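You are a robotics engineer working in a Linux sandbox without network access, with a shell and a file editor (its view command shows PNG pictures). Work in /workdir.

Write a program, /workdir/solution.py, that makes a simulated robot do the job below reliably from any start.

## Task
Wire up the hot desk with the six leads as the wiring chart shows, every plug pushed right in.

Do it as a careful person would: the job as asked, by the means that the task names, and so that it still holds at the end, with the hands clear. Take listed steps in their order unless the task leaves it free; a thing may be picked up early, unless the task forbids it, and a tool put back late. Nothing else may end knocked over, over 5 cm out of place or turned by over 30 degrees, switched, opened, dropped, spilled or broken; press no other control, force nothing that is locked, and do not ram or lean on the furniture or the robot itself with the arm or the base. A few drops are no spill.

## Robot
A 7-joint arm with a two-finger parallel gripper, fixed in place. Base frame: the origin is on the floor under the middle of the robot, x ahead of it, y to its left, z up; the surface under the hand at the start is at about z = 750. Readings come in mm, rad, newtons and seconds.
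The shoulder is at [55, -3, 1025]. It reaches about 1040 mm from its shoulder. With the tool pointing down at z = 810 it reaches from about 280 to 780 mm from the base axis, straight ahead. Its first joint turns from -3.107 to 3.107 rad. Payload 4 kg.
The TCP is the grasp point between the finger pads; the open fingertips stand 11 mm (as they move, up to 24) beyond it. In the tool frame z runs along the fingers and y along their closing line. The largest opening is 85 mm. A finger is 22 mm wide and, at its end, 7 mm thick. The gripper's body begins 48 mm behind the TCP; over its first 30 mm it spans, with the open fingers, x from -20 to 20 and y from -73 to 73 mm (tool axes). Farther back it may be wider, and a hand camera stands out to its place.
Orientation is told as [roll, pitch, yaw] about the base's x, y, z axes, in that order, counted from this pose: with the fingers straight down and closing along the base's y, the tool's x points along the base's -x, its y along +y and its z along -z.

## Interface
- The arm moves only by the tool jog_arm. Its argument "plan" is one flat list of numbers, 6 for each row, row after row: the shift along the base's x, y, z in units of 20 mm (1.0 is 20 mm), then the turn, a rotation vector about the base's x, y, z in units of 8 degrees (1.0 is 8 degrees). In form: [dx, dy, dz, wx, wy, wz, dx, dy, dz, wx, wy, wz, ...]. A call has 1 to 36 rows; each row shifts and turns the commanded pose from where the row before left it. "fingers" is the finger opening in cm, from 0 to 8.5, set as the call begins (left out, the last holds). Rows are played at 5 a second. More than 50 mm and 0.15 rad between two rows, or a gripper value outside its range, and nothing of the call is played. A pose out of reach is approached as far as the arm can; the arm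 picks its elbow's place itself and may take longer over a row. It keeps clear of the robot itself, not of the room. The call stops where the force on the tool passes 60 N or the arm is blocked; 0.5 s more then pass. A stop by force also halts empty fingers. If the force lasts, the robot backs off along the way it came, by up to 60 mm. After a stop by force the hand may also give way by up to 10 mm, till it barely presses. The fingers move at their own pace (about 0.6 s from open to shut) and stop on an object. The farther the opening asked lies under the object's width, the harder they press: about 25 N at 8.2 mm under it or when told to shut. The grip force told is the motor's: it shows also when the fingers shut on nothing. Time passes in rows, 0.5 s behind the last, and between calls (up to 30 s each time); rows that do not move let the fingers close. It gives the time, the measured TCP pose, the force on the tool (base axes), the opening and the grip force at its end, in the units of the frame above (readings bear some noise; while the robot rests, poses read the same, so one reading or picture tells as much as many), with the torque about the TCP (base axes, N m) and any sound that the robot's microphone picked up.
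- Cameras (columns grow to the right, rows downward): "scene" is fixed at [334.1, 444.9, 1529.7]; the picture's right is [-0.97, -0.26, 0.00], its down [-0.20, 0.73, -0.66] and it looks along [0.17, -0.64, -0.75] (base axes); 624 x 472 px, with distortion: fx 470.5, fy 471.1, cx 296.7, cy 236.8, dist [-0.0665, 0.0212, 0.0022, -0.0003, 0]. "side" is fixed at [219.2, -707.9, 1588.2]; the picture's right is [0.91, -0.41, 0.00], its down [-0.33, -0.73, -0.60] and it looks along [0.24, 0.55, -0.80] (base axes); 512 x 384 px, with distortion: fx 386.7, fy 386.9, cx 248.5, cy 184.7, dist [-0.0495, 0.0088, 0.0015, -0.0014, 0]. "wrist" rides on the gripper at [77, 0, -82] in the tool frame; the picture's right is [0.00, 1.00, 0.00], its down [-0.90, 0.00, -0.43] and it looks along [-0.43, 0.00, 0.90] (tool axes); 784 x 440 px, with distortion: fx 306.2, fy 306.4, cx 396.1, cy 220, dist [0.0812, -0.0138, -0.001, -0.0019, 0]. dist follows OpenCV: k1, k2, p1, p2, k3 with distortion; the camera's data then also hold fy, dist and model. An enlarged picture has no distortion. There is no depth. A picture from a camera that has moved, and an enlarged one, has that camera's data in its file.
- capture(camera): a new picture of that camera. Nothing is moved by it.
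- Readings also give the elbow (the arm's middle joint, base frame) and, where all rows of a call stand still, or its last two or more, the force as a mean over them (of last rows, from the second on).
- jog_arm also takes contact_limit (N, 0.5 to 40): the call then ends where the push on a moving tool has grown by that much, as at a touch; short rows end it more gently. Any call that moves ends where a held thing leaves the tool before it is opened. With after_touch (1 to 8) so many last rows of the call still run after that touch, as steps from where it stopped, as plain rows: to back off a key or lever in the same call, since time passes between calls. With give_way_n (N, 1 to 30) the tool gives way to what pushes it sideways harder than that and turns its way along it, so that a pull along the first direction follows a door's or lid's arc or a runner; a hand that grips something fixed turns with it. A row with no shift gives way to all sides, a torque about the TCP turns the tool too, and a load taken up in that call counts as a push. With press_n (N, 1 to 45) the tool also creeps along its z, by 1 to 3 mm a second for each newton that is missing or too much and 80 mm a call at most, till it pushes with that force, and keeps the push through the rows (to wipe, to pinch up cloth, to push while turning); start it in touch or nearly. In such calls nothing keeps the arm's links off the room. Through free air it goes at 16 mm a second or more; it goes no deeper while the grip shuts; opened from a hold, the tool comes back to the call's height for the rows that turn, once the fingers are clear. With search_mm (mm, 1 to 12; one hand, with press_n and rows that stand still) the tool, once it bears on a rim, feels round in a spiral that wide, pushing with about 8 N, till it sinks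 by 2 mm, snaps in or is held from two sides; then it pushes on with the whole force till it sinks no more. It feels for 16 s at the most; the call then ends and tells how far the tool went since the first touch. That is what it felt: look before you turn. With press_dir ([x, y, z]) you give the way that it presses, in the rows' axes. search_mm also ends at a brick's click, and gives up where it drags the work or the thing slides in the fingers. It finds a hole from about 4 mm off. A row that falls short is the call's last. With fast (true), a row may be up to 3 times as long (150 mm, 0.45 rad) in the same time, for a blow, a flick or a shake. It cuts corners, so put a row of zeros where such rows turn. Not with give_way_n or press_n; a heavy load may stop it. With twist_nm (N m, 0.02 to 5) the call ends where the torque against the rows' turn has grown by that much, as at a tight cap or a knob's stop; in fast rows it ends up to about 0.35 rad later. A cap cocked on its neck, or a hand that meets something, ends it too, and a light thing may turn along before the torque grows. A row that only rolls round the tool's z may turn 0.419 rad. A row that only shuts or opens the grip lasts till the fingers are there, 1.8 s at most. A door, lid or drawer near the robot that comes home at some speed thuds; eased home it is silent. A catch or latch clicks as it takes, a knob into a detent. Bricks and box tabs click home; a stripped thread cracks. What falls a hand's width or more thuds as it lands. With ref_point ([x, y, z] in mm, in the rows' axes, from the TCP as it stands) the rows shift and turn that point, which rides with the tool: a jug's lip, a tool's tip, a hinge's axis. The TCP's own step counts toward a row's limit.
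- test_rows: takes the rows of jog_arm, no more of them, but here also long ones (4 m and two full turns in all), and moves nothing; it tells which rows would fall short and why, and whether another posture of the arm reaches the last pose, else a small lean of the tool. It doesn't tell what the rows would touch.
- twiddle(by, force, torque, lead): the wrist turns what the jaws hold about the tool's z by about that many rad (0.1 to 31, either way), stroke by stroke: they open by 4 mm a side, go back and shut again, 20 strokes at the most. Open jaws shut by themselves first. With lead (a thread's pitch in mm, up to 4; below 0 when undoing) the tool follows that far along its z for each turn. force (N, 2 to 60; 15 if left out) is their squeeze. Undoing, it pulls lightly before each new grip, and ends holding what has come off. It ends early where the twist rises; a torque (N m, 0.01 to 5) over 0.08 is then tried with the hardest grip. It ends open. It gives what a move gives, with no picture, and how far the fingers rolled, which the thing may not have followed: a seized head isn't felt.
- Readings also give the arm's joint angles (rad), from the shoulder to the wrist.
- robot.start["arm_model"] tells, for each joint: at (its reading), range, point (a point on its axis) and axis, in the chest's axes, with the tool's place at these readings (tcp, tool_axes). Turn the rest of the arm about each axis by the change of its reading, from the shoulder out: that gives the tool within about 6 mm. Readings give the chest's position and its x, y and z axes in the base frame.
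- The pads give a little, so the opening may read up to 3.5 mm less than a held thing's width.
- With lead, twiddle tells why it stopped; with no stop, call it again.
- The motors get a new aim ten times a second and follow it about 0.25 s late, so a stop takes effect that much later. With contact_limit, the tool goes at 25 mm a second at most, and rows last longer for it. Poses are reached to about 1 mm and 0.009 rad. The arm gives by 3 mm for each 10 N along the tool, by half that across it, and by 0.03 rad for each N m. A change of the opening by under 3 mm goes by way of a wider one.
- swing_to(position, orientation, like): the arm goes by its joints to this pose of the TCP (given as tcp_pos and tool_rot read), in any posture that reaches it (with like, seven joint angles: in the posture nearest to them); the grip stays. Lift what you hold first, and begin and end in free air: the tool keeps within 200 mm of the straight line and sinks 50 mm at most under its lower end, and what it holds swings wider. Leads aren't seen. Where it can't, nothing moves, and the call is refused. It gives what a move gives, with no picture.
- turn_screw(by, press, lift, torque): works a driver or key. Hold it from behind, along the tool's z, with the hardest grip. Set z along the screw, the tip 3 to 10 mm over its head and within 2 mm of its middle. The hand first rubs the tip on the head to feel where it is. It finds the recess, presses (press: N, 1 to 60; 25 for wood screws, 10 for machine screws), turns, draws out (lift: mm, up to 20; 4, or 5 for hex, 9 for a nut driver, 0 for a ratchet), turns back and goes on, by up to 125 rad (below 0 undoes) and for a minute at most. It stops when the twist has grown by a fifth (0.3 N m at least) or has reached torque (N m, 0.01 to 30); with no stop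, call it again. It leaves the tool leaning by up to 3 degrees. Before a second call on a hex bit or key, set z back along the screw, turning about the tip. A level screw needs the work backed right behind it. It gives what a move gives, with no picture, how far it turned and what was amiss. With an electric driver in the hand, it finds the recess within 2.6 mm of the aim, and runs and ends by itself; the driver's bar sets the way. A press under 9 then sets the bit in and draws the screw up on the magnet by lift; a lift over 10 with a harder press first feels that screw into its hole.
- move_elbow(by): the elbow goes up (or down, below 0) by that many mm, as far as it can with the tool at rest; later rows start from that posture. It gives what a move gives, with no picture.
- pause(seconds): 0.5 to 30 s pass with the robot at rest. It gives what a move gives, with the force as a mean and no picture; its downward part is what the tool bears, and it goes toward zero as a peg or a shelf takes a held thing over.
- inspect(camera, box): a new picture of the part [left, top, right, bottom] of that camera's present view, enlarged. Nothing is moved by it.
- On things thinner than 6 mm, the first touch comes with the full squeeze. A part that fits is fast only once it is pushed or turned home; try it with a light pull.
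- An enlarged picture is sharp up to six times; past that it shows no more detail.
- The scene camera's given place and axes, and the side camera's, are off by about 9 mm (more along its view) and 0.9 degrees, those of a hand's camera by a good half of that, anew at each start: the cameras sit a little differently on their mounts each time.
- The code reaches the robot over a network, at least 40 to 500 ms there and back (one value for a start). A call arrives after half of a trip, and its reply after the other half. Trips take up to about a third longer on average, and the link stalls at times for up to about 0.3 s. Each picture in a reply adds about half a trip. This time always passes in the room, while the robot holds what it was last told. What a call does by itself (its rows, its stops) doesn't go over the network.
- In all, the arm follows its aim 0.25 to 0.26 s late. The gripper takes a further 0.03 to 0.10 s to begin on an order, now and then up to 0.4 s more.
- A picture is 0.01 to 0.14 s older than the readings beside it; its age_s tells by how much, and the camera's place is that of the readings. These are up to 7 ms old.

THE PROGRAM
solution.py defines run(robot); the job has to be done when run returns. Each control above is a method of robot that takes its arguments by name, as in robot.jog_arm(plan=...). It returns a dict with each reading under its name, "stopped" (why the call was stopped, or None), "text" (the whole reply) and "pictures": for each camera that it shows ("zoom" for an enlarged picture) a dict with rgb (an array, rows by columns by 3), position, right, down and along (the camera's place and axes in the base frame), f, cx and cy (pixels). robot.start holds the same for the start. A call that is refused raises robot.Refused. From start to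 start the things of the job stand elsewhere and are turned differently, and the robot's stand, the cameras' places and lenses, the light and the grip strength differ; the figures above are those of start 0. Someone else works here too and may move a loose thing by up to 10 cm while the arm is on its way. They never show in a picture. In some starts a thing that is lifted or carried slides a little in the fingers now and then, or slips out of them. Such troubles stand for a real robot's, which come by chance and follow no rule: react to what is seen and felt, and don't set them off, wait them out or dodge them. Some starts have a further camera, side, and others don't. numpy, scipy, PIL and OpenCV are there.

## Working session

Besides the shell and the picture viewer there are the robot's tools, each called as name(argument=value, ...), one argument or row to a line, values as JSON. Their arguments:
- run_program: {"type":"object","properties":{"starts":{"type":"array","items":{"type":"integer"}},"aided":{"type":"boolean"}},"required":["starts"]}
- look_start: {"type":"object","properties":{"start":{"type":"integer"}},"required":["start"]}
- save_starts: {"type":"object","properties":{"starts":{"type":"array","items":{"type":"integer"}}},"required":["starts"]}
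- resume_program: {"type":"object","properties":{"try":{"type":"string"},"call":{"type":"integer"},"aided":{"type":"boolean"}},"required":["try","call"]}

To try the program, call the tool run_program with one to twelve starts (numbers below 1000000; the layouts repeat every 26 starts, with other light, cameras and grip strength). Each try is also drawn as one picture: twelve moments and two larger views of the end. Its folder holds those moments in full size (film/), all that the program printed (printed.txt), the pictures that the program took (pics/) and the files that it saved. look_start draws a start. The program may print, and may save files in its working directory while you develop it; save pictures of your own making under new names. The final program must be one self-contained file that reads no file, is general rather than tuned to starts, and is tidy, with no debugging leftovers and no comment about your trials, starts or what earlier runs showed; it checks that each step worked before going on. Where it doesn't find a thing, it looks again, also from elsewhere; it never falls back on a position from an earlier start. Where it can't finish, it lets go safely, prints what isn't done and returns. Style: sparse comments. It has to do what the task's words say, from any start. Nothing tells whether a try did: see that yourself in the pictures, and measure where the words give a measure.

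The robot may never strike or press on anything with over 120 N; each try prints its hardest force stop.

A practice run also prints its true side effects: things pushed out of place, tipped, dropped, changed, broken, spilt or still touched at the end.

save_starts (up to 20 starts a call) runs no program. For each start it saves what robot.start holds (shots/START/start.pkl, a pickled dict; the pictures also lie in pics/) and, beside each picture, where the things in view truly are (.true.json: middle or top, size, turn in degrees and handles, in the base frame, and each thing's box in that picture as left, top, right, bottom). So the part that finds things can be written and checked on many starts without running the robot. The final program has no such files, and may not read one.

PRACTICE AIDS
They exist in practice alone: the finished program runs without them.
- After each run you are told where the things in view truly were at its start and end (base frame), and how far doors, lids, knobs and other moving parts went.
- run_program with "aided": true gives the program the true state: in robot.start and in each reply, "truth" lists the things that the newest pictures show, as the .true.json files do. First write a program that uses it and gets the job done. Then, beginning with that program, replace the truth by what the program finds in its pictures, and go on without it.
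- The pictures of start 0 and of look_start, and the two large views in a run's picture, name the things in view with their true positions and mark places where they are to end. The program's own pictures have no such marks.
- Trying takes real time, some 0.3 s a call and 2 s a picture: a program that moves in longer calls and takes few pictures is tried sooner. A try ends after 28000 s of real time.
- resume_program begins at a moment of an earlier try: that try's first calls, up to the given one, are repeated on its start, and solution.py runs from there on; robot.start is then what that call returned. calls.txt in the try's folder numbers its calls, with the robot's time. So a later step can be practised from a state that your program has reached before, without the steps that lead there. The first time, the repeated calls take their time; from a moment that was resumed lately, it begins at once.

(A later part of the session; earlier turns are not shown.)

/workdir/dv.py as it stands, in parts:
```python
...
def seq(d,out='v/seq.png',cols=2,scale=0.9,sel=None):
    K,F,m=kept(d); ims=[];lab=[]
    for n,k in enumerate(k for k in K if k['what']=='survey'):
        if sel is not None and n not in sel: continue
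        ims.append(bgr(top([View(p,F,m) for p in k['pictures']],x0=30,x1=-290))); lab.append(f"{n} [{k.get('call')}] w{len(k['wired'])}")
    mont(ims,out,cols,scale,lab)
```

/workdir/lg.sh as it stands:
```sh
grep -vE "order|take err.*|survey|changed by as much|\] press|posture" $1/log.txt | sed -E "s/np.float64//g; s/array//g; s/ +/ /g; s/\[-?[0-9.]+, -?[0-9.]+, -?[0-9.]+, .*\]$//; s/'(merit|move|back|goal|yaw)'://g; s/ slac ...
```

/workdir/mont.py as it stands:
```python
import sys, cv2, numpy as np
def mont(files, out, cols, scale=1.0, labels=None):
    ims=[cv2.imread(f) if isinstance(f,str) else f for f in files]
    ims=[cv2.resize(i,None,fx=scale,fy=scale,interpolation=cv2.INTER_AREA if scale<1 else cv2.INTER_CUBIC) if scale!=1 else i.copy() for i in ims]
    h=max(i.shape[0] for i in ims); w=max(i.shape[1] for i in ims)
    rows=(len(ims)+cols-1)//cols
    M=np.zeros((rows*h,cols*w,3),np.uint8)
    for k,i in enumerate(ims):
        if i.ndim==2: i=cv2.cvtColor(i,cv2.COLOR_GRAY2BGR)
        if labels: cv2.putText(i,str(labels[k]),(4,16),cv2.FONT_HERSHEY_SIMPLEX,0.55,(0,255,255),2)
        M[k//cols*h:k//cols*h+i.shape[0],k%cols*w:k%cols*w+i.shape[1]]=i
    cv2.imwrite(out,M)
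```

run_program(
  starts=[23,14,8,10,11,12,13,15,16,18,19,20],
)

```text
start 23: the program ran to its end; ended at 737 s after 337 calls; force stops 0; side effects: none; picture: runs/027_start23/film.png
truly, at the start (base frame, mm): black lead middle [269.0, 426.0, 752.0]; black plug middle [368.0, 508.0, 756.0], turned -65.0 degrees; black plug middle [395.0, 450.0, 756.0], turned -65.0 degrees; blue lead middle [376.0, 152.0, 753.0]; blue plug middle [434.0, 268.0, 756.0], turned -41.0 degrees; blue plug middle [483.0, 226.0, 756.0], turned -41.0 degrees; yellow lead middle [146.0, 561.0, 753.0]; yellow plug middle [229.0, 660.0, 756.0], turned -54.0 degrees; yellow plug middle [267.0, 608.0, 756.0], turned -54.0 degrees; white lead middle [620.0, 74.0, 752.0]; white plug middle [720.0, 154.0, 755.0], turned -66.0 degrees; white plug middle [746.0, 96.0, 755.0], turned -66.0 degrees; green lead middle [492.0, 203.0, 754.0]; green plug middle [464.0, 335.0, 755.0], turned -13.0 degrees; green plug middle [526.0, 320.0, 755.0], turned -13.0 degrees; red lead middle [538.0, 148.0, 753.0]
truly, at the end (base frame, mm): black lead middle [368.0, 370.0, 768.0]; black plug middle [420.0, 489.0, 792.0], turned -45.0 degrees; black plug middle [472.0, 437.0, 792.0], turned -45.0 degrees; blue lead middle [267.0, 488.0, 772.0]; blue plug middle [265.0, 647.0, 792.0], turned -45.0 degrees; blue plug middle [384.0, 527.0, 792.0], turned -45.0 degrees; yellow lead middle [336.0, 433.0, 774.0]; yellow plug middle [307.0, 604.0, 792.0], turned -45.0 degrees; yellow plug middle [509.0, 403.0, 792.0], turned -45.0 degrees; white lead middle [521.0, 223.0, 770.0]; white plug middle [543.0, 366.0, 792.0], turned -45.0 degrees; white plug middle [665.0, 243.0, 792.0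], turned -45.0 degrees; green lead middle [574.0, 177.0, 771.0]; green plug middle [580.0, 332.0, 792.0], turned -45.0 degrees; green plug middle [723.0, 189.0, 792.0], turned -45.0 degrees; red lead middle [627.0, 131.0, 772.0]
[337] wired 12 pulls 3 setbacks 0 out 0 real 1683 {'swing_to': 11.1, 'jog_arm': 1366.0, 'capture': 218.7} t None

start 14: the program ran to its end; ended at 796 s after 450 calls; force stops 0; side effects: none; picture: runs/027_start14/film.png
truly, at the start (base frame, mm): black lead middle [404.0, 138.0, 752.0]; black plug middle [531.0, 139.0, 756.0], turned -105.0 degrees; black plug middle [517.0, 76.0, 756.0], turned -105.0 degrees; blue lead middle [435.0, -106.0, 755.0]; blue plug middle [530.0, -17.0, 756.0], turned -61.0 degrees; blue plug middle [560.0, -73.0, 756.0], turned -61.0 degrees; yellow lead middle [290.0, 219.0, 752.0]; yellow plug middle [419.0, 224.0, 756.0], turned -103.0 degrees; yellow plug middle [406.0, 160.0, 757.0], turned -102.0 degrees; white lead middle [366.0, -515.0, 752.0]; white plug middle [451.0, -419.0, 755.0], turned -56.0 degrees; white plug middle [487.0, -472.0, 755.0], turned -56.0 degrees; green lead middle [389.0, -106.0, 753.0]; green plug middle [515.0, -139.0, 756.0], turned -115.0 degrees; green plug middle [487.0, -190.0, 755.0], turned -113.0 degrees; red lead middle [340.0, -232.0, 753.0]
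truly, at the end (base frame, mm): black lead middle [496.0, 32.0, 775.0]; black plug middle [593.0, 49.0, 791.0], turned -89.0 degrees; black plug middle [592.0, -25.0, 792.0], turned -90.0 degrees; blue lead middle [516.0, 122.0, 779.0]; blue plug middle [594.0, 269.0, 792.0], turned -87.0 degrees; blue plug middle [594.0, 99.0, 792.0], turned -84.0 degrees; yellow lead middle [493.0, 68.0, 774.0]; yellow plug middle [594.0, 210.0, 792.0], turned -89.0 degrees; yellow plug middle [594.0, -75.0, 792.0], turned -90.0 degrees; white lead middle [475.0, -211.0, 772.0]; white plug middle [592.0, -125.0, 792.0], turned -90.0 degrees; white plug middle [592.0, -298.0, 792.0], turned -90.0 degrees; green lead middle [544.0, -172.0, 786.0]; green plug middle [565.0, 35.0, 775.0], turned -54.0 degrees; green plug middle [595.0, -377.0, 792.0], turned -93.0 degrees; red lead middle [486.0, -350.0, 771.0]
[450] wired 11 pulls 6 setbacks 0 out 0 real 1783 {'swing_to': 13.7, 'jog_arm': 1292.7, 'capture': 350.0} t None

start 8: the program ran to its end; ended at 808 s after 379 calls; force stops 0; side effects: none; picture: runs/027_start8/film.png
truly, at the start (base frame, mm): black lead middle [460.0, -70.0, 752.0]; black plug middle [551.0, 21.0, 756.0], turned -59.0 degrees; black plug middle [584.0, -35.0, 756.0], turned -59.0 degrees; blue lead middle [323.0, -273.0, 753.0]; blue plug middle [439.0, -209.0, 756.0], turned -74.0 degrees; blue plug middle [451.0, -273.0, 756.0], turned -75.0 degrees; yellow lead middle [280.0, 81.0, 752.0]; yellow plug middle [385.0, 159.0, 756.0], turned -68.0 degrees; yellow plug middle [409.0, 100.0, 756.0], turned -68.0 degrees; white lead middle [298.0, -474.0, 752.0]; white plug middle [416.0, -420.0, 756.0], turned -78.0 degrees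; white plug middle [425.0, -484.0, 755.0], turned -80.0 degrees; green lead middle [418.0, -210.0, 752.0]; green plug middle [529.0, -141.0, 755.0], turned -72.0 degrees; green plug middle [548.0, -202.0, 755.0], turned -72.0 degrees; red lead middle [407.0, -399.0, 753.0]
truly, at the end (base frame, mm): black lead middle [483.0, -51.0, 764.0]; black plug middle [593.0, -51.0, 791.0], turned -90.0 degrees; black plug middle [592.0, -125.0, 791.0], turned -90.0 degrees; blue lead middle [475.0, 81.0, 772.0]; blue plug middle [595.0, 170.0, 792.0], turned -90.0 degrees; blue plug middle [595.0, 1.0, 792.0], turned -90.0 degrees; yellow lead middle [494.0, -29.0, 771.0]; yellow plug middle [595.0, 110.0, 792.0], turned -90.0 degrees; yellow plug middle [594.0, -175.0, 792.0], turned -90.0 degrees; white lead middle [477.0, -308.0, 774.0]; white plug middle [592.0, -225.0, 793.0], turned -90.0 degrees; white plug middle [592.0, -398.0, 792.0], turned -90.0 degrees; green lead middle [508.0, -327.0, 777.0]; green plug middle [595.0, -275.0, 792.0], turned -90.0 degrees; green plug middle [595.0, -478.0, 792.0], turned -90.0 degrees; red lead middle [485.0, -448.0, 772.0]
[379] wired 12 pulls 5 setbacks 2 out 0 real 1797 {'swing_to': 13.9, 'jog_arm': 1450.8, 'capture': 239.7} t None

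start 10: the program ran to its end; ended at 676 s after 308 calls; force stops 0; side effects: none; picture: runs/027_start10/film.png
truly, at the start (base frame, mm): black lead middle [403.0, -53.0, 752.0]; black plug middle [515.0, 11.0, 756.0], turned -74.0 degrees; black plug middle [529.0, -43.0, 756.0], turned -73.0 degrees; blue lead middle [432.0, -75.0, 756.0]; blue plug middle [558.0, -99.0, 757.0], turned -113.0 degrees; blue plug middle [537.0, -152.0, 756.0], turned -112.0 degrees; yellow lead middle [397.0, 266.0, 753.0]; yellow plug middle [527.0, 267.0, 756.0], turned -104.0 degrees; yellow plug middle [512.0, 205.0, 756.0], turned -104.0 degrees; white lead middle [312.0, -443.0, 752.0]; white plug middle [438.0, -465.0, 755.0], turned -114.0 degrees; white plug middle [412.0, -523.0, 755.0], turned -114.0 degrees; green lead middle [439.0, -222.0, 752.0]; green plug middle [567.0, -199.0, 755.0], turned -94.0 degrees; green plug middle [563.0, -263.0, 755.0], turned -94.0 degrees; red lead middle [384.0, -300.0, 753.0]
truly, at the end (base frame, mm): black lead middle [471.0, -38.0, 769.0]; black plug middle [593.0, -1.0, 792.0], turned -90.0 degrees; black plug middle [593.0, -75.0, 792.0], turned -90.0 degrees; blue lead middle [475.0, 135.0, 772.0]; blue plug middle [595.0, 220.0, 792.0], turned -90.0 degrees; blue plug middle [594.0, 51.0, 792.0], turned -90.0 degrees; yellow lead middle [492.0, 17.0, 778.0]; yellow plug middle [594.0, 160.0, 792.0], turned -89.0 degrees; yellow plug middle [594.0, -125.0, 792.0], turned -90.0 degrees; white lead middle [475.0, -261.0, 772.0]; white plug middle [592.0, -175.0, 792.0], turned -90.0 degrees; white plug middle [592.0, -348.0, 792.0], turned -90.0 degrees; green lead middle [479.0, -328.0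, 771.0]; green plug middle [595.0, -225.0, 792.0], turned -90.0 degrees; green plug middle [595.0, -428.0, 792.0], turned -89.0 degrees; red lead middle [486.0, -401.0, 772.0]
[308] wired 12 pulls 1 setbacks 0 out 0 real 1393 {'swing_to': 12.7, 'jog_arm': 1118.2, 'capture': 185.8} t None

start 11: the program ran to its end; ended at 656 s after 320 calls; force stops 0; side effects: none; picture: runs/027_start11/film.png
truly, at the start (base frame, mm): black lead middle [421.0, 123.0, 752.0]; black plug middle [550.0, 129.0, 756.0], turned -102.0 degrees; black plug middle [537.0, 67.0, 756.0], turned -102.0 degrees; blue lead middle [368.0, -45.0, 753.0]; blue plug middle [479.0, 24.0, 756.0], turned -72.0 degrees; blue plug middle [498.0, -37.0, 756.0], turned -72.0 degrees; yellow lead middle [344.0, 236.0, 753.0]; yellow plug middle [472.0, 258.0, 756.0], turned -94.0 degrees; yellow plug middle [467.0, 195.0, 756.0], turned -94.0 degrees; white lead middle [457.0, -556.0, 752.0]; white plug middle [550.0, -467.0, 755.0], turned -61.0 degrees; white plug middle [581.0, -523.0, 755.0], turned -61.0 degrees; green lead middle [405.0, -157.0, 752.0]; green plug middle [525.0, -105.0, 755.0], turned -81.0 degrees; green plug middle [535.0, -168.0, 755.0], turned -81.0 degrees; red lead middle [453.0, -283.0, 753.0]
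truly, at the end (base frame, mm): black lead middle [481.0, 50.0, 771.0]; black plug middle [593.0, 49.0, 792.0], turned -90.0 degrees; black plug middle [593.0, -25.0, 792.0], turned -90.0 degrees; blue lead middle [477.0, 174.0, 770.0]; blue plug middle [595.0, 270.0, 792.0], turned -90.0 degrees; blue plug middle [594.0, 101.0, 792.0], turned -90.0 degrees; yellow lead middle [493.0, 68.0, 777.0]; yellow plug middle [594.0, 210.0, 792.0], turned -90.0 degrees; yellow plug middle [594.0, -75.0, 792.0], turned -90.0 degrees; white lead middle [476.0, -212.0, 770.0]; white plug middle [593.0, -125.0, 792.0], turned -90.0 degrees; white plug middle [593.0, -298.0, 792.0], turned -90.0 degrees; green lead middle [479.0, -275.0, 771.0]; green plug middle [595.0, -175.0, 792.0], turned -90.0 degrees; green plug middle [595.0, -378.0, 792.0], turned -90.0 degrees; red lead middle [488.0, -351.0, 771.0]
[320] wired 12 pulls 1 setbacks 0 out 0 real 1321 {'swing_to': 12.5, 'jog_arm': 1065.6, 'capture': 181.3} t None

start 12: the program ran to its end; ended at 901 s after 433 calls; force stops 0; side effects: none; picture: runs/027_start12/film.png
truly, at the start (base frame, mm): black lead middle [312.0, 393.0, 756.0]; black plug middle [395.0, 488.0, 756.0], turned -56.0 degrees; black plug middle [431.0, 435.0, 756.0], turned -56.0 degrees; blue lead middle [368.0, 213.0, 753.0]; blue plug middle [450.0, 313.0, 756.0], turned -54.0 degrees; blue plug middle [488.0, 262.0, 756.0], turned -54.0 degrees; yellow lead middle [209.0, 290.0, 753.0]; yellow plug middle [206.0, 420.0, 756.0], turned -13.0 degrees; yellow plug middle [268.0, 405.0, 756.0], turned -13.0 degrees; white lead middle [655.0, -77.0, 752.0]; white plug middle [737.0, 23.0, 755.0], turned -54.0 degrees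; white plug middle [774.0, -29.0, 755.0], turned -54.0 degrees; green lead middle [479.0, 149.0, 752.0]; green plug middle [564.0, 248.0, 755.0], turned -55.0 degrees; green plug middle [601.0, 196.0, 755.0], turned -55.0 degrees; red lead middle [577.0, 19.0, 753.0]
truly, at the end (base frame, mm): black lead middle [420.0, 322.0, 769.0]; black plug middle [490.0, 419.0, 792.0], turned -45.0 degrees; black plug middle [543.0, 366.0, 792.0], turned -45.0 degrees; blue lead middle [322.0, 424.0, 771.0]; blue plug middle [335.0, 576.0, 792.0], turned -45.0 degrees; blue plug middle [455.0, 457.0, 792.0], turned -45.0 degrees; yellow lead middle [406.0, 362.0, 777.0]; yellow plug middle [378.0, 534.0, 792.0], turned -45.0 degrees; yellow plug middle [579.0, 332.0, 792.0], turned -45.0 degrees; white lead middle [598.0, 146.0, 771.0]; white plug middle [613.0, 295.0, 792.0], turned -45.0 degrees; white plug middle [736.0, 173.0, 792.0], turned -45.0 degrees; green lead middle [639.0, 109.0, 771.0]; green plug middle [650.0, 262.0, 792.0], turned -45.0 degrees; green plug middle [794.0, 118.0, 792.0], turned -44.0 degrees; red lead middle [697.0, 61.0, 772.0]
[433] wired 12 pulls 9 setbacks 1 out 0 real 1746 {'swing_to': 15.4, 'jog_arm': 1376.7, 'capture': 257.9} t None

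start 13: the program ran to its end; ended at 708 s after 345 calls; force stops 0; side effects: none; picture: runs/027_start13/film.png
truly, at the start (base frame, mm): black lead middle [340.0, 296.0, 752.0]; black plug middle [379.0, 416.0, 756.0], turned -28.0 degrees; black plug middle [435.0, 386.0, 756.0], turned -35.0 degrees; blue lead middle [383.0, 202.0, 754.0]; blue plug middle [458.0, 311.0, 756.0], turned -47.0 degrees; blue plug middle [496.0, 260.0, 756.0], turned -48.0 degrees; yellow lead middle [100.0, 606.0, 753.0]; yellow plug middle [218.0, 659.0, 756.0], turned -80.0 degrees; yellow plug middle [229.0, 596.0, 756.0], turned -80.0 degrees; white lead middle [559.0, -79.0, 751.0]; white plug middle [596.0, 44.0, 755.0], turned -31.0 degrees; white plug middle [651.0, 11.0, 755.0], turned -31.0 degrees; green lead middle [460.0, 246.0, 752.0]; green plug middle [555.0, 335.0, 755.0], turned -61.0 degrees; green plug middle [587.0, 279.0, 755.0], turned -61.0 degrees; red lead middle [568.0, 87.0, 753.0]
truly, at the end (base frame, mm): black lead middle [351.0, 387.0, 768.0]; black plug middle [420.0, 489.0, 792.0], turned -45.0 degrees; black plug middle [472.0, 437.0, 792.0], turned -45.0 degrees; blue lead middle [240.0, 502.0, 773.0]; blue plug middle [264.0, 647.0, 792.0], turned -45.0 degrees; blue plug middle [384.0, 527.0, 793.0], turned -45.0 degrees; yellow lead middle [336.0, 431.0, 775.0]; yellow plug middle [307.0, 604.0, 792.0], turned -45.0 degrees; yellow plug middle [509.0, 403.0, 792.0], turned -45.0 degrees; white lead middle [521.0, 223.0, 772.0]; white plug middle [543.0, 366.0, 792.0], turned -45.0 degrees; white plug middle [665.0, 244.0, 792.0], turned -45.0 degrees; green lead middle [614.0, 162.0, 773.0]; green plug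 middle [580.0, 332.0, 792.0], turned -45.0 degrees; green plug middle [723.0, 189.0, 792.0], turned -45.0 degrees; red lead middle [623.0, 136.0, 771.0]
[345] wired 12 pulls 4 setbacks 0 out 0 real 1516 {'swing_to': 14.2, 'jog_arm': 1221.3, 'capture': 205.8} t None

start 15: the program ran to its end; ended at 725 s after 350 calls; force stops 0; side effects: none; picture: runs/027_start15/film.png
truly, at the start (base frame, mm): black lead middle [299.0, -41.0, 752.0]; black plug middle [389.0, 50.0, 756.0], turned -59.0 degrees; black plug middle [422.0, -5.0, 756.0], turned -59.0 degrees; blue lead middle [302.0, -171.0, 753.0]; blue plug middle [399.0, -85.0, 756.0], turned -63.0 degrees; blue plug middle [428.0, -142.0, 756.0], turned -63.0 degrees; yellow lead middle [243.0, 170.0, 752.0]; yellow plug middle [372.0, 177.0, 756.0], turned -101.0 degrees; yellow plug middle [360.0, 114.0, 756.0], turned -101.0 degrees; white lead middle [379.0, -534.0, 752.0]; white plug middle [478.0, -453.0, 755.0], turned -65.0 degrees; white plug middle [505.0, -511.0, 755.0], turned -65.0 degrees; green lead middle [342.0, -298.0, 752.0]; green plug middle [440.0, -212.0, 755.0], turned -61.0 degrees; green plug middle [470.0, -268.0, 755.0], turned -61.0 degrees; red lead middle [381.0, -364.0, 754.0]
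truly, at the end (base frame, mm): black lead middle [421.0, -35.0, 769.0]; black plug middle [543.0, -1.0, 792.0], turned -90.0 degrees; black plug middle [543.0, -75.0, 791.0], turned -90.0 degrees; blue lead middle [425.0, 136.0, 772.0]; blue plug middle [544.0, 220.0, 792.0], turned -90.0 degrees; blue plug middle [545.0, 51.0, 792.0], turned -90.0 degrees; yellow lead middle [442.0, 18.0, 777.0]; yellow plug middle [545.0, 160.0, 792.0], turned -90.0 degrees; yellow plug middle [545.0, -125.0, 792.0], turned -90.0 degrees; white lead middle [447.0, -250.0, 783.0]; white plug middle [543.0, -175.0, 792.0], turned -90.0 degrees; white plug middle [543.0, -348.0, 792.0], turned -90.0 degrees; green lead middle [445.0, -365.0, 772.0]; green plug middle [545.0, -225.0, 792.0], turned -90.0 degrees; green plug middle [545.0, -428.0, 792.0], turned -90.0 degrees; red lead middle [436.0, -398.0, 772.0]
[350] wired 12 pulls 3 setbacks 0 out 0 real 1502 {'swing_to': 13.6, 'jog_arm': 1198.1, 'capture': 205.8} t None

start 16: the program ran to its end; ended at 680 s after 309 calls; force stops 0; side effects: none; picture: runs/027_start16/film.png
truly, at the start (base frame, mm): black lead middle [261.0, 21.0, 752.0]; black plug middle [385.0, -15.0, 756.0], turned -121.0 degrees; black plug middle [352.0, -70.0, 756.0], turned -121.0 degrees; blue lead middle [377.0, -127.0, 753.0]; blue plug middle [497.0, -76.0, 756.0], turned -81.0 degrees; blue plug middle [507.0, -139.0, 756.0], turned -81.0 degrees; yellow lead middle [252.0, 195.0, 753.0]; yellow plug middle [381.0, 210.0, 756.0], turned -98.0 degrees; yellow plug middle [372.0, 147.0, 756.0], turned -98.0 degrees; white lead middle [298.0, -562.0, 752.0]; white plug middle [358.0, -443.0, 755.0], turned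 -36.0 degrees; white plug middle [418.0, -510.0, 755.0], turned -54.0 degrees; green lead middle [311.0, -262.0, 752.0]; green plug middle [435.0, -220.0, 755.0], turned -85.0 degrees; green plug middle [440.0, -284.0, 755.0], turned -85.0 degrees; red lead middle [381.0, -437.0, 754.0]
truly, at the end (base frame, mm): black lead middle [431.0, 0.0, 771.0]; black plug middle [543.0, -1.0, 792.0], turned -90.0 degrees; black plug middle [543.0, -75.0, 792.0], turned -90.0 degrees; blue lead middle [427.0, 123.0, 771.0]; blue plug middle [545.0, 220.0, 792.0], turned -90.0 degrees; blue plug middle [545.0, 51.0, 792.0], turned -90.0 degrees; yellow lead middle [442.0, 17.0, 777.0]; yellow plug middle [544.0, 160.0, 792.0], turned -89.0 degrees; yellow plug middle [544.0, -125.0, 792.0], turned -90.0 degrees; white lead middle [448.0, -303.0, 775.0]; white plug middle [543.0, -175.0, 792.0], turned -90.0 degrees; white plug middle [543.0, -348.0, 792.0], turned -90.0 degrees; green lead middle [448.0, -367.0, 770.0]; green plug middle [545.0, -225.0, 792.0], turned -90.0 degrees; green plug middle [545.0, -428.0, 792.0], turned -90.0 degrees; red lead middle [456.0, -399.0, 781.0]
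[309] wired 12 pulls 2 setbacks 0 out 0 real 1348 {'swing_to': 17.6, 'jog_arm': 1063.4, 'capture': 196.8} t None

start 18: the program ran to its end; ended at 672 s after 290 calls; force stops 0; side effects: none; picture: runs/027_start18/film.png
truly, at the start (base frame, mm): black lead middle [431.0, 130.0, 752.0]; black plug middle [535.0, 207.0, 756.0], turned -67.0 degrees; black plug middle [557.0, 147.0, 756.0], turned -70.0 degrees; blue lead middle [401.0, 104.0, 755.0]; blue plug middle [528.0, 71.0, 757.0], turned -118.0 degrees; blue plug middle [496.0, 16.0, 756.0], turned -118.0 degrees; yellow lead middle [323.0, 252.0, 753.0]; yellow plug middle [439.0, 310.0, 756.0], turned -77.0 degrees; yellow plug middle [453.0, 248.0, 756.0], turned -77.0 degrees; white lead middle [428.0, -414.0, 752.0]; white plug middle [552.0, -383.0, 755.0], turned -91.0 degrees; white plug middle [552.0, -447.0, 755.0], turned -91.0 degrees; green lead middle [430.0, -45.0, 752.0]; green plug middle [559.0, -68.0, 755.0], turned -114.0 degrees; green plug middle [533.0, -126.0, 755.0], turned -114.0 degrees; red lead middle [357.0, -294.0, 753.0]
truly, at the end (base frame, mm): black lead middle [483.0, 102.0, 771.0]; black plug middle [593.0, 99.0, 792.0], turned -90.0 degrees; black plug middle [593.0, 25.0, 792.0], turned -90.0 degrees; blue lead middle [476.0, 226.0, 771.0]; blue plug middle [595.0, 320.0, 792.0], turned -90.0 degrees; blue plug middle [595.0, 151.0, 792.0], turned -90.0 degrees; yellow lead middle [493.0, 118.0, 777.0]; yellow plug middle [594.0, 260.0, 792.0], turned -90.0 degrees; yellow plug middle [594.0, -25.0, 792.0], turned -90.0 degrees; white lead middle [476.0, -165.0, 771.0]; white plug middle [593.0, -75.0, 792.0], turned -90.0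 degrees; white plug middle [592.0, -248.0, 792.0], turned -90.0 degrees; green lead middle [479.0, -226.0, 771.0]; green plug middle [595.0, -125.0, 792.0], turned -90.0 degrees; green plug middle [595.0, -328.0, 792.0], turned -90.0 degrees; red lead middle [486.0, -301.0, 772.0]
[290] wired 12 pulls 0 setbacks 0 out 0 real 1302 {'swing_to': 21.4, 'jog_arm': 1019.1, 'capture': 185.5} t None

start 19: the program ran to its end; ended at 777 s after 361 calls; force stops 0; side effects: none; picture: runs/027_start19/film.png
truly, at the start (base frame, mm): black lead middle [228.0, 263.0, 752.0]; black plug middle [335.0, 335.0, 756.0], turned -70.0 degrees; black plug middle [356.0, 275.0, 756.0], turned -70.0 degrees; blue lead middle [357.0, 213.0, 753.0]; blue plug middle [436.0, 316.0, 756.0], turned -52.0 degrees; blue plug middle [476.0, 266.0, 756.0], turned -52.0 degrees; yellow lead middle [120.0, 421.0, 753.0]; yellow plug middle [223.0, 501.0, 756.0], turned -67.0 degrees; yellow plug middle [248.0, 442.0, 756.0], turned -67.0 degrees; white lead middle [660.0, -19.0, 752.0]; white plug middle [753.0, 70.0, 755.0], turned -59.0 degrees; white plug middle [784.0, 14.0, 755.0], turned -61.0 degrees; green lead middle [524.0, 176.0, 752.0]; green plug middle [628.0, 255.0, 755.0], turned -67.0 degrees; green plug middle [654.0, 196.0, 755.0], turned -67.0 degrees; red lead middle [578.0, -11.0, 754.0]
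truly, at the end (base frame, mm): black lead middle [409.0, 350.0, 771.0]; black plug middle [490.0, 419.0, 792.0], turned -45.0 degrees; black plug middle [543.0, 366.0, 792.0], turned -45.0 degrees; blue lead middle [313.0, 430.0, 772.0]; blue plug middle [335.0, 576.0, 792.0], turned -45.0 degrees; blue plug middle [455.0, 457.0, 792.0], turned -45.0 degrees; yellow lead middle [405.0, 362.0, 774.0]; yellow plug middle [378.0, 533.0, 792.0], turned -44.0 degrees; yellow plug middle [579.0, 332.0, 791.0], turned -45.0 degrees; white lead middle [593.0, 151.0, 771.0]; white plug middle [613.0, 295.0, 792.0], turned -45.0 degrees; white plug middle [736.0, 173.0, 792.0], turned -45.0 degrees; green lead middle [640.0, 107.0, 771.0]; green plug middle [650.0, 262.0, 792.0], turned -44.0 degrees; green plug middle [794.0, 118.0, 792.0], turned -44.0 degrees; red lead middle [698.0, 60.0, 771.0]
[361] wired 12 pulls 4 setbacks 1 out 0 real 1528 {'swing_to': 13.4, 'jog_arm': 1186.1, 'capture': 235.3} t None

start 20: the program ran to its end; ended at 764 s after 328 calls; force stops 0; side effects: none; picture: runs/027_start20/film.png
truly, at the start (base frame, mm): black lead middle [347.0, 365.0, 752.0]; black plug middle [428.0, 458.0, 756.0], turned -48.0 degrees; black plug middle [470.0, 410.0, 756.0], turned -48.0 degrees; blue lead middle [346.0, 245.0, 754.0]; blue plug middle [414.0, 356.0, 756.0], turned -45.0 degrees; blue plug middle [458.0, 309.0, 757.0], turned -47.0 degrees; yellow lead middle [140.0, 503.0, 753.0]; yellow plug middle [206.0, 615.0, 756.0], turned -45.0 degrees; yellow plug middle [251.0, 570.0, 756.0], turned -45.0 degrees; white lead middle [567.0, -4.0, 752.0]; white plug middle [635.0, 106.0, 755.0], turned -46.0 degrees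; white plug middle [679.0, 59.0, 755.0], turned -46.0 degrees; green lead middle [413.0, 237.0, 752.0]; green plug middle [525.0, 305.0, 755.0], turned -73.0 degrees; green plug middle [544.0, 244.0, 755.0], turned -73.0 degrees; red lead middle [568.0, 99.0, 753.0]
truly, at the end (base frame, mm): black lead middle [343.0, 402.0, 769.0]; black plug middle [420.0, 489.0, 792.0], turned -45.0 degrees; black plug middle [472.0, 437.0, 792.0], turned -45.0 degrees; blue lead middle [240.0, 503.0, 773.0]; blue plug middle [264.0, 647.0, 792.0], turned -45.0 degrees; blue plug middle [384.0, 527.0, 792.0], turned -45.0 degrees; yellow lead middle [336.0, 432.0, 775.0]; yellow plug middle [307.0, 604.0, 792.0], turned -45.0 degrees; yellow plug middle [509.0, 403.0, 792.0], turned -45.0 degrees; white lead middle [556.0, 206.0, 772.0]; white plug middle [543.0, 366.0, 792.0], turned -45.0 degrees; white plug middle [665.0, 244.0, 792.0], turned -45.0 degrees; green lead middle [564.0, 187.0, 769.0]; green plug middle [580.0, 332.0, 792.0], turned -45.0 degrees; green plug middle [723.0, 189.0, 792.0], turned -45.0 degrees; red lead middle [621.0, 158.0, 774.0]
[328] wired 12 pulls 1 setbacks 2 out 0 real 1506 {'swing_to': 12.6, 'jog_arm': 1176.5, 'capture': 220.3} t None
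```

```bash
cd /workdir; bash lg.sh runs/027_start14 170 | grep -v "hover err"; grep -E "survey|order" runs/027_start14/log.txt | tail -24 | cut -c1-150; cat dv.py | head -50
```

```text
[1] POSTURE 
[13] cal 0.86 [ 607.3 -125.4 749.9] -0.06 [-0.1 5.1 -1.7] [ 0.3 0.8 -0.2] 18 shoulder [-549.1 119.8 274.8]
[21] PLUG black [-87.3 201. ] -14 DOCK POWER lean 15 op 21 
[31] short: stopped in row 17: the force on the tool changed [-21.5 100.2 59.8] 
[31] push DOCK POWER [-0.5 0.3 -3.2] [-1.5 0.5 -0.7] ''
[34] push DOCK POWER again at [ 3.2 0.4 -5.7] [-16.1 0.3 2.6] ''
[38] REFIT DOCK POWER True 11.8
[39] rock 0 [ 4. -0.1 -0.3] [-12.8 1.5 6.4] 11.8 'snap'
[48] PLUG black [-63.4 267.6] -17 OUTLET POWER lean 15 op 21 
[56] push OUTLET POWER [ 2.3 0.5 -0.2] [-11.8 -2.8 3.8] 'snap'
[65] PLUG blue [-76.1 108.2] 28 PHONE NET lean 15 op 23 aside [ 0. 12. 0.]
[74] push PHONE NET [ 2.2 -0. -0.8] [-8.9 -1.8 3. ] 'snap'
[83] PULL blue [-54.4 70.8] -50 {'black'} { -11.7,  ([-20., -10., 0.]),  112.0,  ([-67.4, 68.4]),  -45, 'lean': 0} slack 3
[88] dragged [0.7 0.2 5.9] 6.2 [-1.1 -0. 0.6]
[97] PLUG blue [-73.4 74.1] -53 OUTLET DATA lean 25 op 23 aside [ 0. -4. 0.]
[105] short: stopped in row 19: the force on the tool changed [-21.9 225.6 64. ] 
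[105] push OUTLET DATA [ 1.3 -0.3 -0.2] [-1. -0.7 0. ] 'snap'
[114] PLUG red [-161.4 -182.4] -22 MONITOR VIDEO lean 15 op 29 
[121] push MONITOR VIDEO [ 1.5 -0.3 -0.5] [-10.8 4.9 3.2] 'snap'
[130] PLUG red [ -71.9 -126.1] 47 DOCK VIDEO lean 15 op 29 
[139] short: stopped in row 16: the force on the tool changed [-19.9 -99.9 62.8] 
[139] push DOCK VIDEO [ 1.2 0. -0.6] [-1.2 -0.7 0.1] 'snap'
[148] PLUG green [-124.1 -55.2] -58 SPEAKER AUDIO lean 20 op 19 
[156] short: stopped in row 19: the force on the tool changed [ -25.3 -252.9 61.9] 
[156] push SPEAKER AUDIO [-2.7 0.1 -2.2] [-0. 1.2 -0.2] ''
[159] push SPEAKER AUDIO again at [ 0.5 0. -2.8] [-18.1 6.8 4.6] 'snap'
[178] PULL yellow [-149.2 214.6] -10 {'black', 'blue'} { 9.3,  ([-40., 30., 10.]),  14.0,  ([-189., 247.]),  0, 'lean': 0}
[181] short: stopped in row 6: the force on the tool changed [-162.9 216.8 27.6] 
[181] LANDED HIGH [ 0.1 -0.2 3.1]
[200] PULL yellow [-149.5 214.1] -8 {'black', 'blue'} { 11.6,  ([ -30., -100., 0.]),  67.0,  ([-182.1, 131.5]),  7, 'lean': 0}
[205] dragged [ 0.8 -0. 5.3] 4.1 [0.8 0.2 0.2]
[224] PLUG yellow [-195.4 327.3] 38 PHONE PC lean 15 op 23 
[232] push PHONE PC [ 1.1 0.1 -0.4] [-9.3 -1.2 2. ] 'snap'
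[241] PULL yellow [-169.1 125.6] -67 {'black'} { 4.7,  ([-30., -60., 0.]),  42.0,  ([-192.8, 69.5]),  -57, 'lean': 15}
[246] short: stopped in row 14: the force on the tool changed [-202.3 135.9 32.4] 
[246] dragged [14. 25.7 5.9] 3.9 [2.1 0.4 0.3]
[255] PLUG yellow [-169.2 113.5] -72 DOCK LAN lean 5 op 23 
[258] short: stopped in row 6: the force on the tool changed [-169.8 117.4 24.9] 
[261] short: stopped in row 19: the force on the tool changed [-19.1 49.6 61.5] 
[261] push DOCK LAN [-1.3 -0.3 -0.1] [-0.3 0.5 -0.5] 'snap'
[280] PULL white [-155.8 -294.8] 32 {'red'} { 8.9,  ([-20. , -20. , -31.5]),  7.0,  ([-174.7, -318.4]),  0, 'lean': 0}
[285] dragged [ 0. -1.7 6.3] 16.0 [-0.1 -0.1 0. ]
[304] PLUG white [-169.5 -316.6] 12 DOCK USB lean 15 op 25 
[311] short: stopped in row 16: the force on the tool changed [-20.3 -0.2 64. ] 
[311] push DOCK USB [ 0.8 -0.1 -0.1] [-0.6 -1. -0.5] 'snap'
[320] PLUG white [-112. -340.4] -48 READER USB lean 20 op 25 aside [0. 0. 0.]
[328] push READER USB [ 3.3 -0.1 -0.1] [-10.9 2.3 2.3] 'snap'
[377] PULL green [ -23.8 -159.9] 92 {'white'} { -12.2,  ([-60., -50., 0.]),  87.0,  ([ -71.1, -214.4]),  83, 'lean': 45} slack 8
[450] wired 11 pulls 6 setbacks 0 out 0 real 1783 {'swing_to': 13.7, 'jog_arm': 1292.7, 'capture': 350.0} t None
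[337] survey 21 green:[]
[337] order ['green'] looks 0
[347] survey 22 green:[(-23,-159,90,0.29)]
[347] order ['green'] looks 1
[359] survey 23 green:[]
[359] order ['green'] looks 2
[367] survey 24 green:[]
[367] order ['green'] looks 3
[377] survey 25 green:[(-23,-159,91,0.27)]
[377] order ['green'] looks 4
[390] survey 26 green:[]
[390] order ['green'] looks 0
[400] survey 27 green:[(-23,-158,90,0.29)]
[400] order ['green'] looks 1
[412] survey 28 green:[]
[412] order ['green'] looks 2
[420] survey 29 green:[]
[420] order ['green'] looks 3
[430] survey 30 green:[]
[430] order ['green'] looks 4
[442] survey 31 green:[]
[442] order ['green'] looks 5
[450] survey 32 green:[]
[450] order ['green'] looks 6
import core
from core import *
import pickle,time,glob,json
from mont import mont
np.set_printoptions(precision=1,suppress=True,linewidth=200)
def bgr(a): return np.ascontiguousarray(a[...,::-1])
def load(d):
    L=pickle.load(open(d+'/log.pkl','rb')); L['F']=Frame(*L['frame']); return L
def top(views,z=5,x0=30,x1=-340,y0=520,y1=-480,cell=1.0):
    P=plane([x0,y0,z],[0,-cell,0],[-cell,0,0],(int((x0-x1)/cell),int((y0-y1)/cell)))
    ims=np.array([v.sample(v.rgb,P) for v in views])
    d=np.array([np.where(v.sees(P),np.abs(P[...,1]-v.eye[1]),1e6) for v in views])
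    k=d.argmin(0)
    return np.take_along_axis(ims,k[None,...,None],0)[0]
def kept(d):
    K=pickle.load(open(d+'/log.pkl','rb'))
    for k in K:
        for p in k.get("pictures", []) + ([k["picture"]] if "picture" in k else []):
            if isinstance(p['rgb'],bytes): p['rgb']=cv2.imdecode(np.frombuffer(p['rgb'],np.uint8),1)
    c=[k for k in K if k['what']=='cal'][-1]
    return K,Frame(*c['frame']),c['mount']
def seq(d,out='v/seq.png',cols=2,scale=0.9,sel=None):
    K,F,m=kept(d); ims=[];lab=[]
    for n,k in enumerate(k for k in K if k['what']=='survey'):
        if sel is not None and n not in sel: continue
        ims.append(bgr(top([View(p,F,m) for p in k['pictures']],x0=30,x1=-290))); lab.append(f"{n} [{k.get('call')}] w{len(k['wired'])}")
    mont(ims,out,cols,scale,lab)
```

```bash
cd /workdir && cat runs/027_start*/log.txt | grep "hover err" | python3 -c "
import sys,re,numpy as np
A=np.array([[float(x) for x in re.findall(r'-?\d+\.\d*',l.split('hover err')[1])] for l in sys.stdin if 'e+' not in l and 'e-0' not in l])
A=A[np.linalg.norm(A[:,3:],axis=1)<8]
print(len(A)); print(A.mean(0).round(2), A.std(0).round(2)); print((A[:,3:]-A[:,:3]).std(0).round(2), np.percentile(np.abs(A[:,3:]),95,axis=0), np.percentile(np.abs(A[:,3:]-A[:,:3]),95,axis=0))"
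grep -cE "SWING BACK" runs/027_start*/log.txt | tr '\n' ' '; grep -E "REFIT|LOOSE|CAME|SETBACK|LANDED|STOPPED" runs/027_start*/log.txt | cut -c6-110
```

```text
188
[ 0.14 -0.13  0.18  0.16 -0.23  0.17] [2.   1.9  1.83 1.45 1.5  1.55]
[1.56 1.56 1.46] [2.965 3.295 3.2  ] [3.   3.1  3.03]
runs/027_start10/log.txt:0 runs/027_start11/log.txt:0 runs/027_start12/log.txt:0 runs/027_start13/log.txt:0 runs/027_start14/log.txt:0 runs/027_start15/log.txt:0 runs/027_start16/log.txt:0 runs/027_start18/log.txt:2 runs/027_start19/log.txt:1 runs/027_start20/log.txt:0 runs/027_start23/log.txt:0 runs/027_start8/log.txt:0 027_start11/log.txt:[298] LOOSE MONITOR VIDEO [ -20.4 -350.8   61.7] 20.6
027_start12/log.txt:[123] REFIT OUTLET DATA False 0.0
027_start12/log.txt:[124] SETBACK
027_start14/log.txt:[38] REFIT DOCK POWER True 11.8
027_start14/log.txt:[181] LANDED HIGH [ 0.1 -0.2  3.1]
027_start19/log.txt:[55] LANDED HIGH [2.  1.1 5.8]
027_start19/log.txt:[213] SETBACK
027_start19/log.txt:[281] REFIT DOCK AUDIO True 9.9
027_start20/log.txt:[208] LANDED HIGH [ 1.2 -0.  11.9]
027_start20/log.txt:[209] SETBACK
027_start20/log.txt:[220] LANDED HIGH [-0.7  0.7 11.6]
027_start20/log.txt:[221] SETBACK
027_start8/log.txt:[243] LANDED HIGH [ 1.7  0.  11.6]
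027_start8/log.txt:[244] SETBACK
027_start8/log.txt:[255] LANDED HIGH [-2.8  0.5 12.3]
027_start8/log.txt:[256] SETBACK
```

```bash
cd /workdir && python3 -c "
from dv import *
seq('runs/027_start14',cols=2,scale=0.9,sel=[6,7,8,13,16,17,20,22])"
```

```text
(no output)
```

View /workdir/v/seq.png

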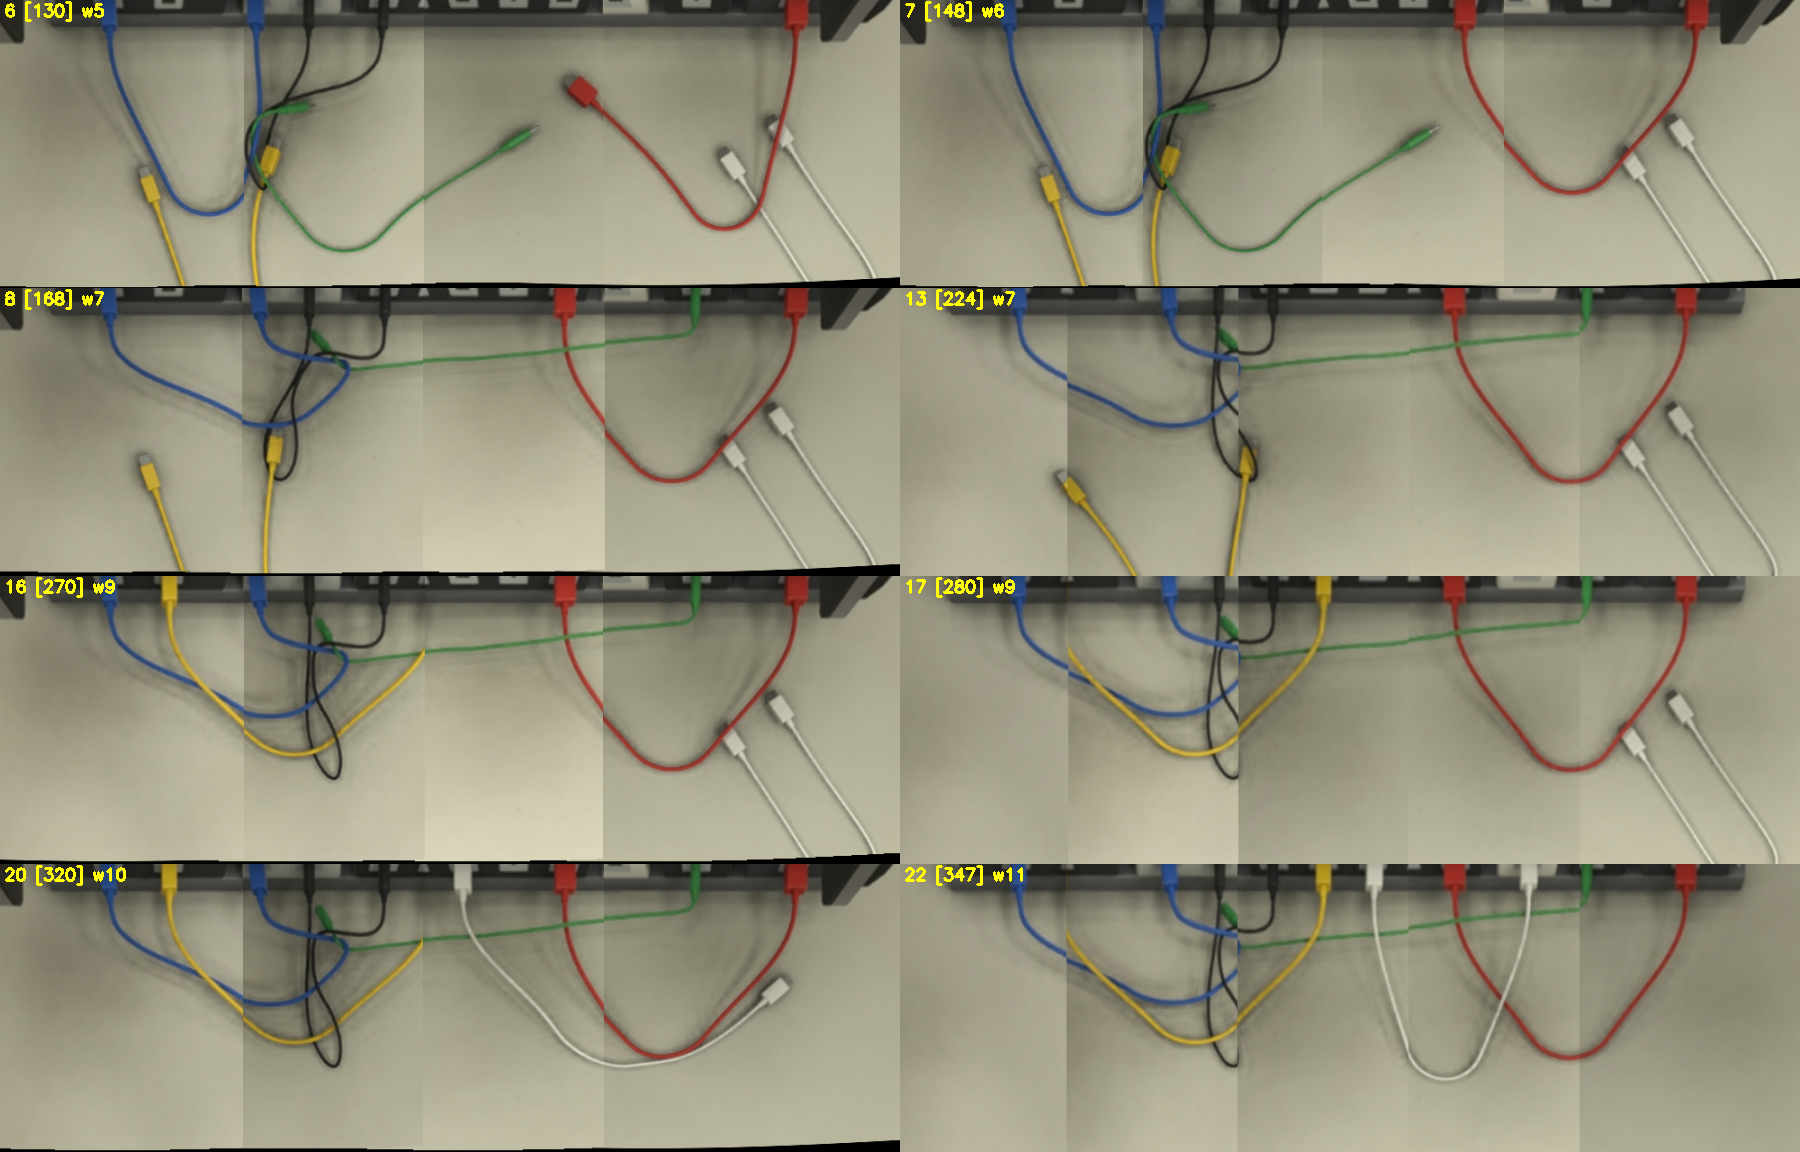

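```bash
cd /workdir && python3 -c "
from dv import *
seq('runs/027_start14',cols=2,scale=0.8,sel=[0,1,2,3,4,5])"; grep -E "order" runs/027_start14/log.txt | head -9 | cut -c1-150;  grep -E "survey [5-9] " runs/027_start14/log.txt | cut -c1-250
```

```text
[21] order ['black', 'yellow', 'blue', 'red', 'green', 'white'] looks 0
[48] order ['black', 'blue', 'yellow', 'red', 'green', 'white'] looks 0
[65] order ['blue', 'yellow', 'red', 'green', 'white'] looks 0
[83] order ['blue', 'red', 'green', 'yellow', 'white'] looks 0
[97] order ['blue', 'red', 'green', 'yellow', 'white'] looks 0
[114] order ['red', 'green', 'yellow', 'white'] looks 0
[130] order ['red', 'green', 'yellow', 'white'] looks 0
[148] order ['green', 'yellow', 'white'] looks 0
[168] order ['green', 'yellow', 'white'] looks 0
[114] survey 5 yellow:[(-179,353,18,0.8),(-146,220,-14,0.72)] white:[(-118,-346,30,0.82),(-154,-293,31,0.8)] green:[(-124,-55,-58,0.78),(-89,190,-80,0.45)] red:[(-137,-123,-21,0.88),(-161,-182,-21,0.88)]
[130] survey 6 yellow:[(-179,353,18,0.8),(-146,220,-14,0.72)] white:[(-154,-293,31,0.82),(-119,-346,31,0.54)] green:[(-124,-55,-58,0.79),(-89,190,-77,0.44)] red:[(-71,-126,47,0.89)]
[148] survey 7 yellow:[(-179,353,18,0.81),(-146,220,-14,0.72)] white:[(-118,-346,30,0.78),(-155,-294,28,0.61)] green:[(-124,-55,-58,0.78),(-89,190,-80,0.43)]
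[168] survey 8 yellow:[(-149,215,-8,0.81),(-179,353,20,0.79)] white:[(-118,-346,31,0.82),(-155,-294,28,0.63)] green:[]
[178] survey 9 yellow:[(-179,353,20,0.81),(-149,214,-10,0.7)] white:[(-118,-346,31,0.86),(-155,-295,31,0.68)] green:[(-23,-157,90,0.27)]
```

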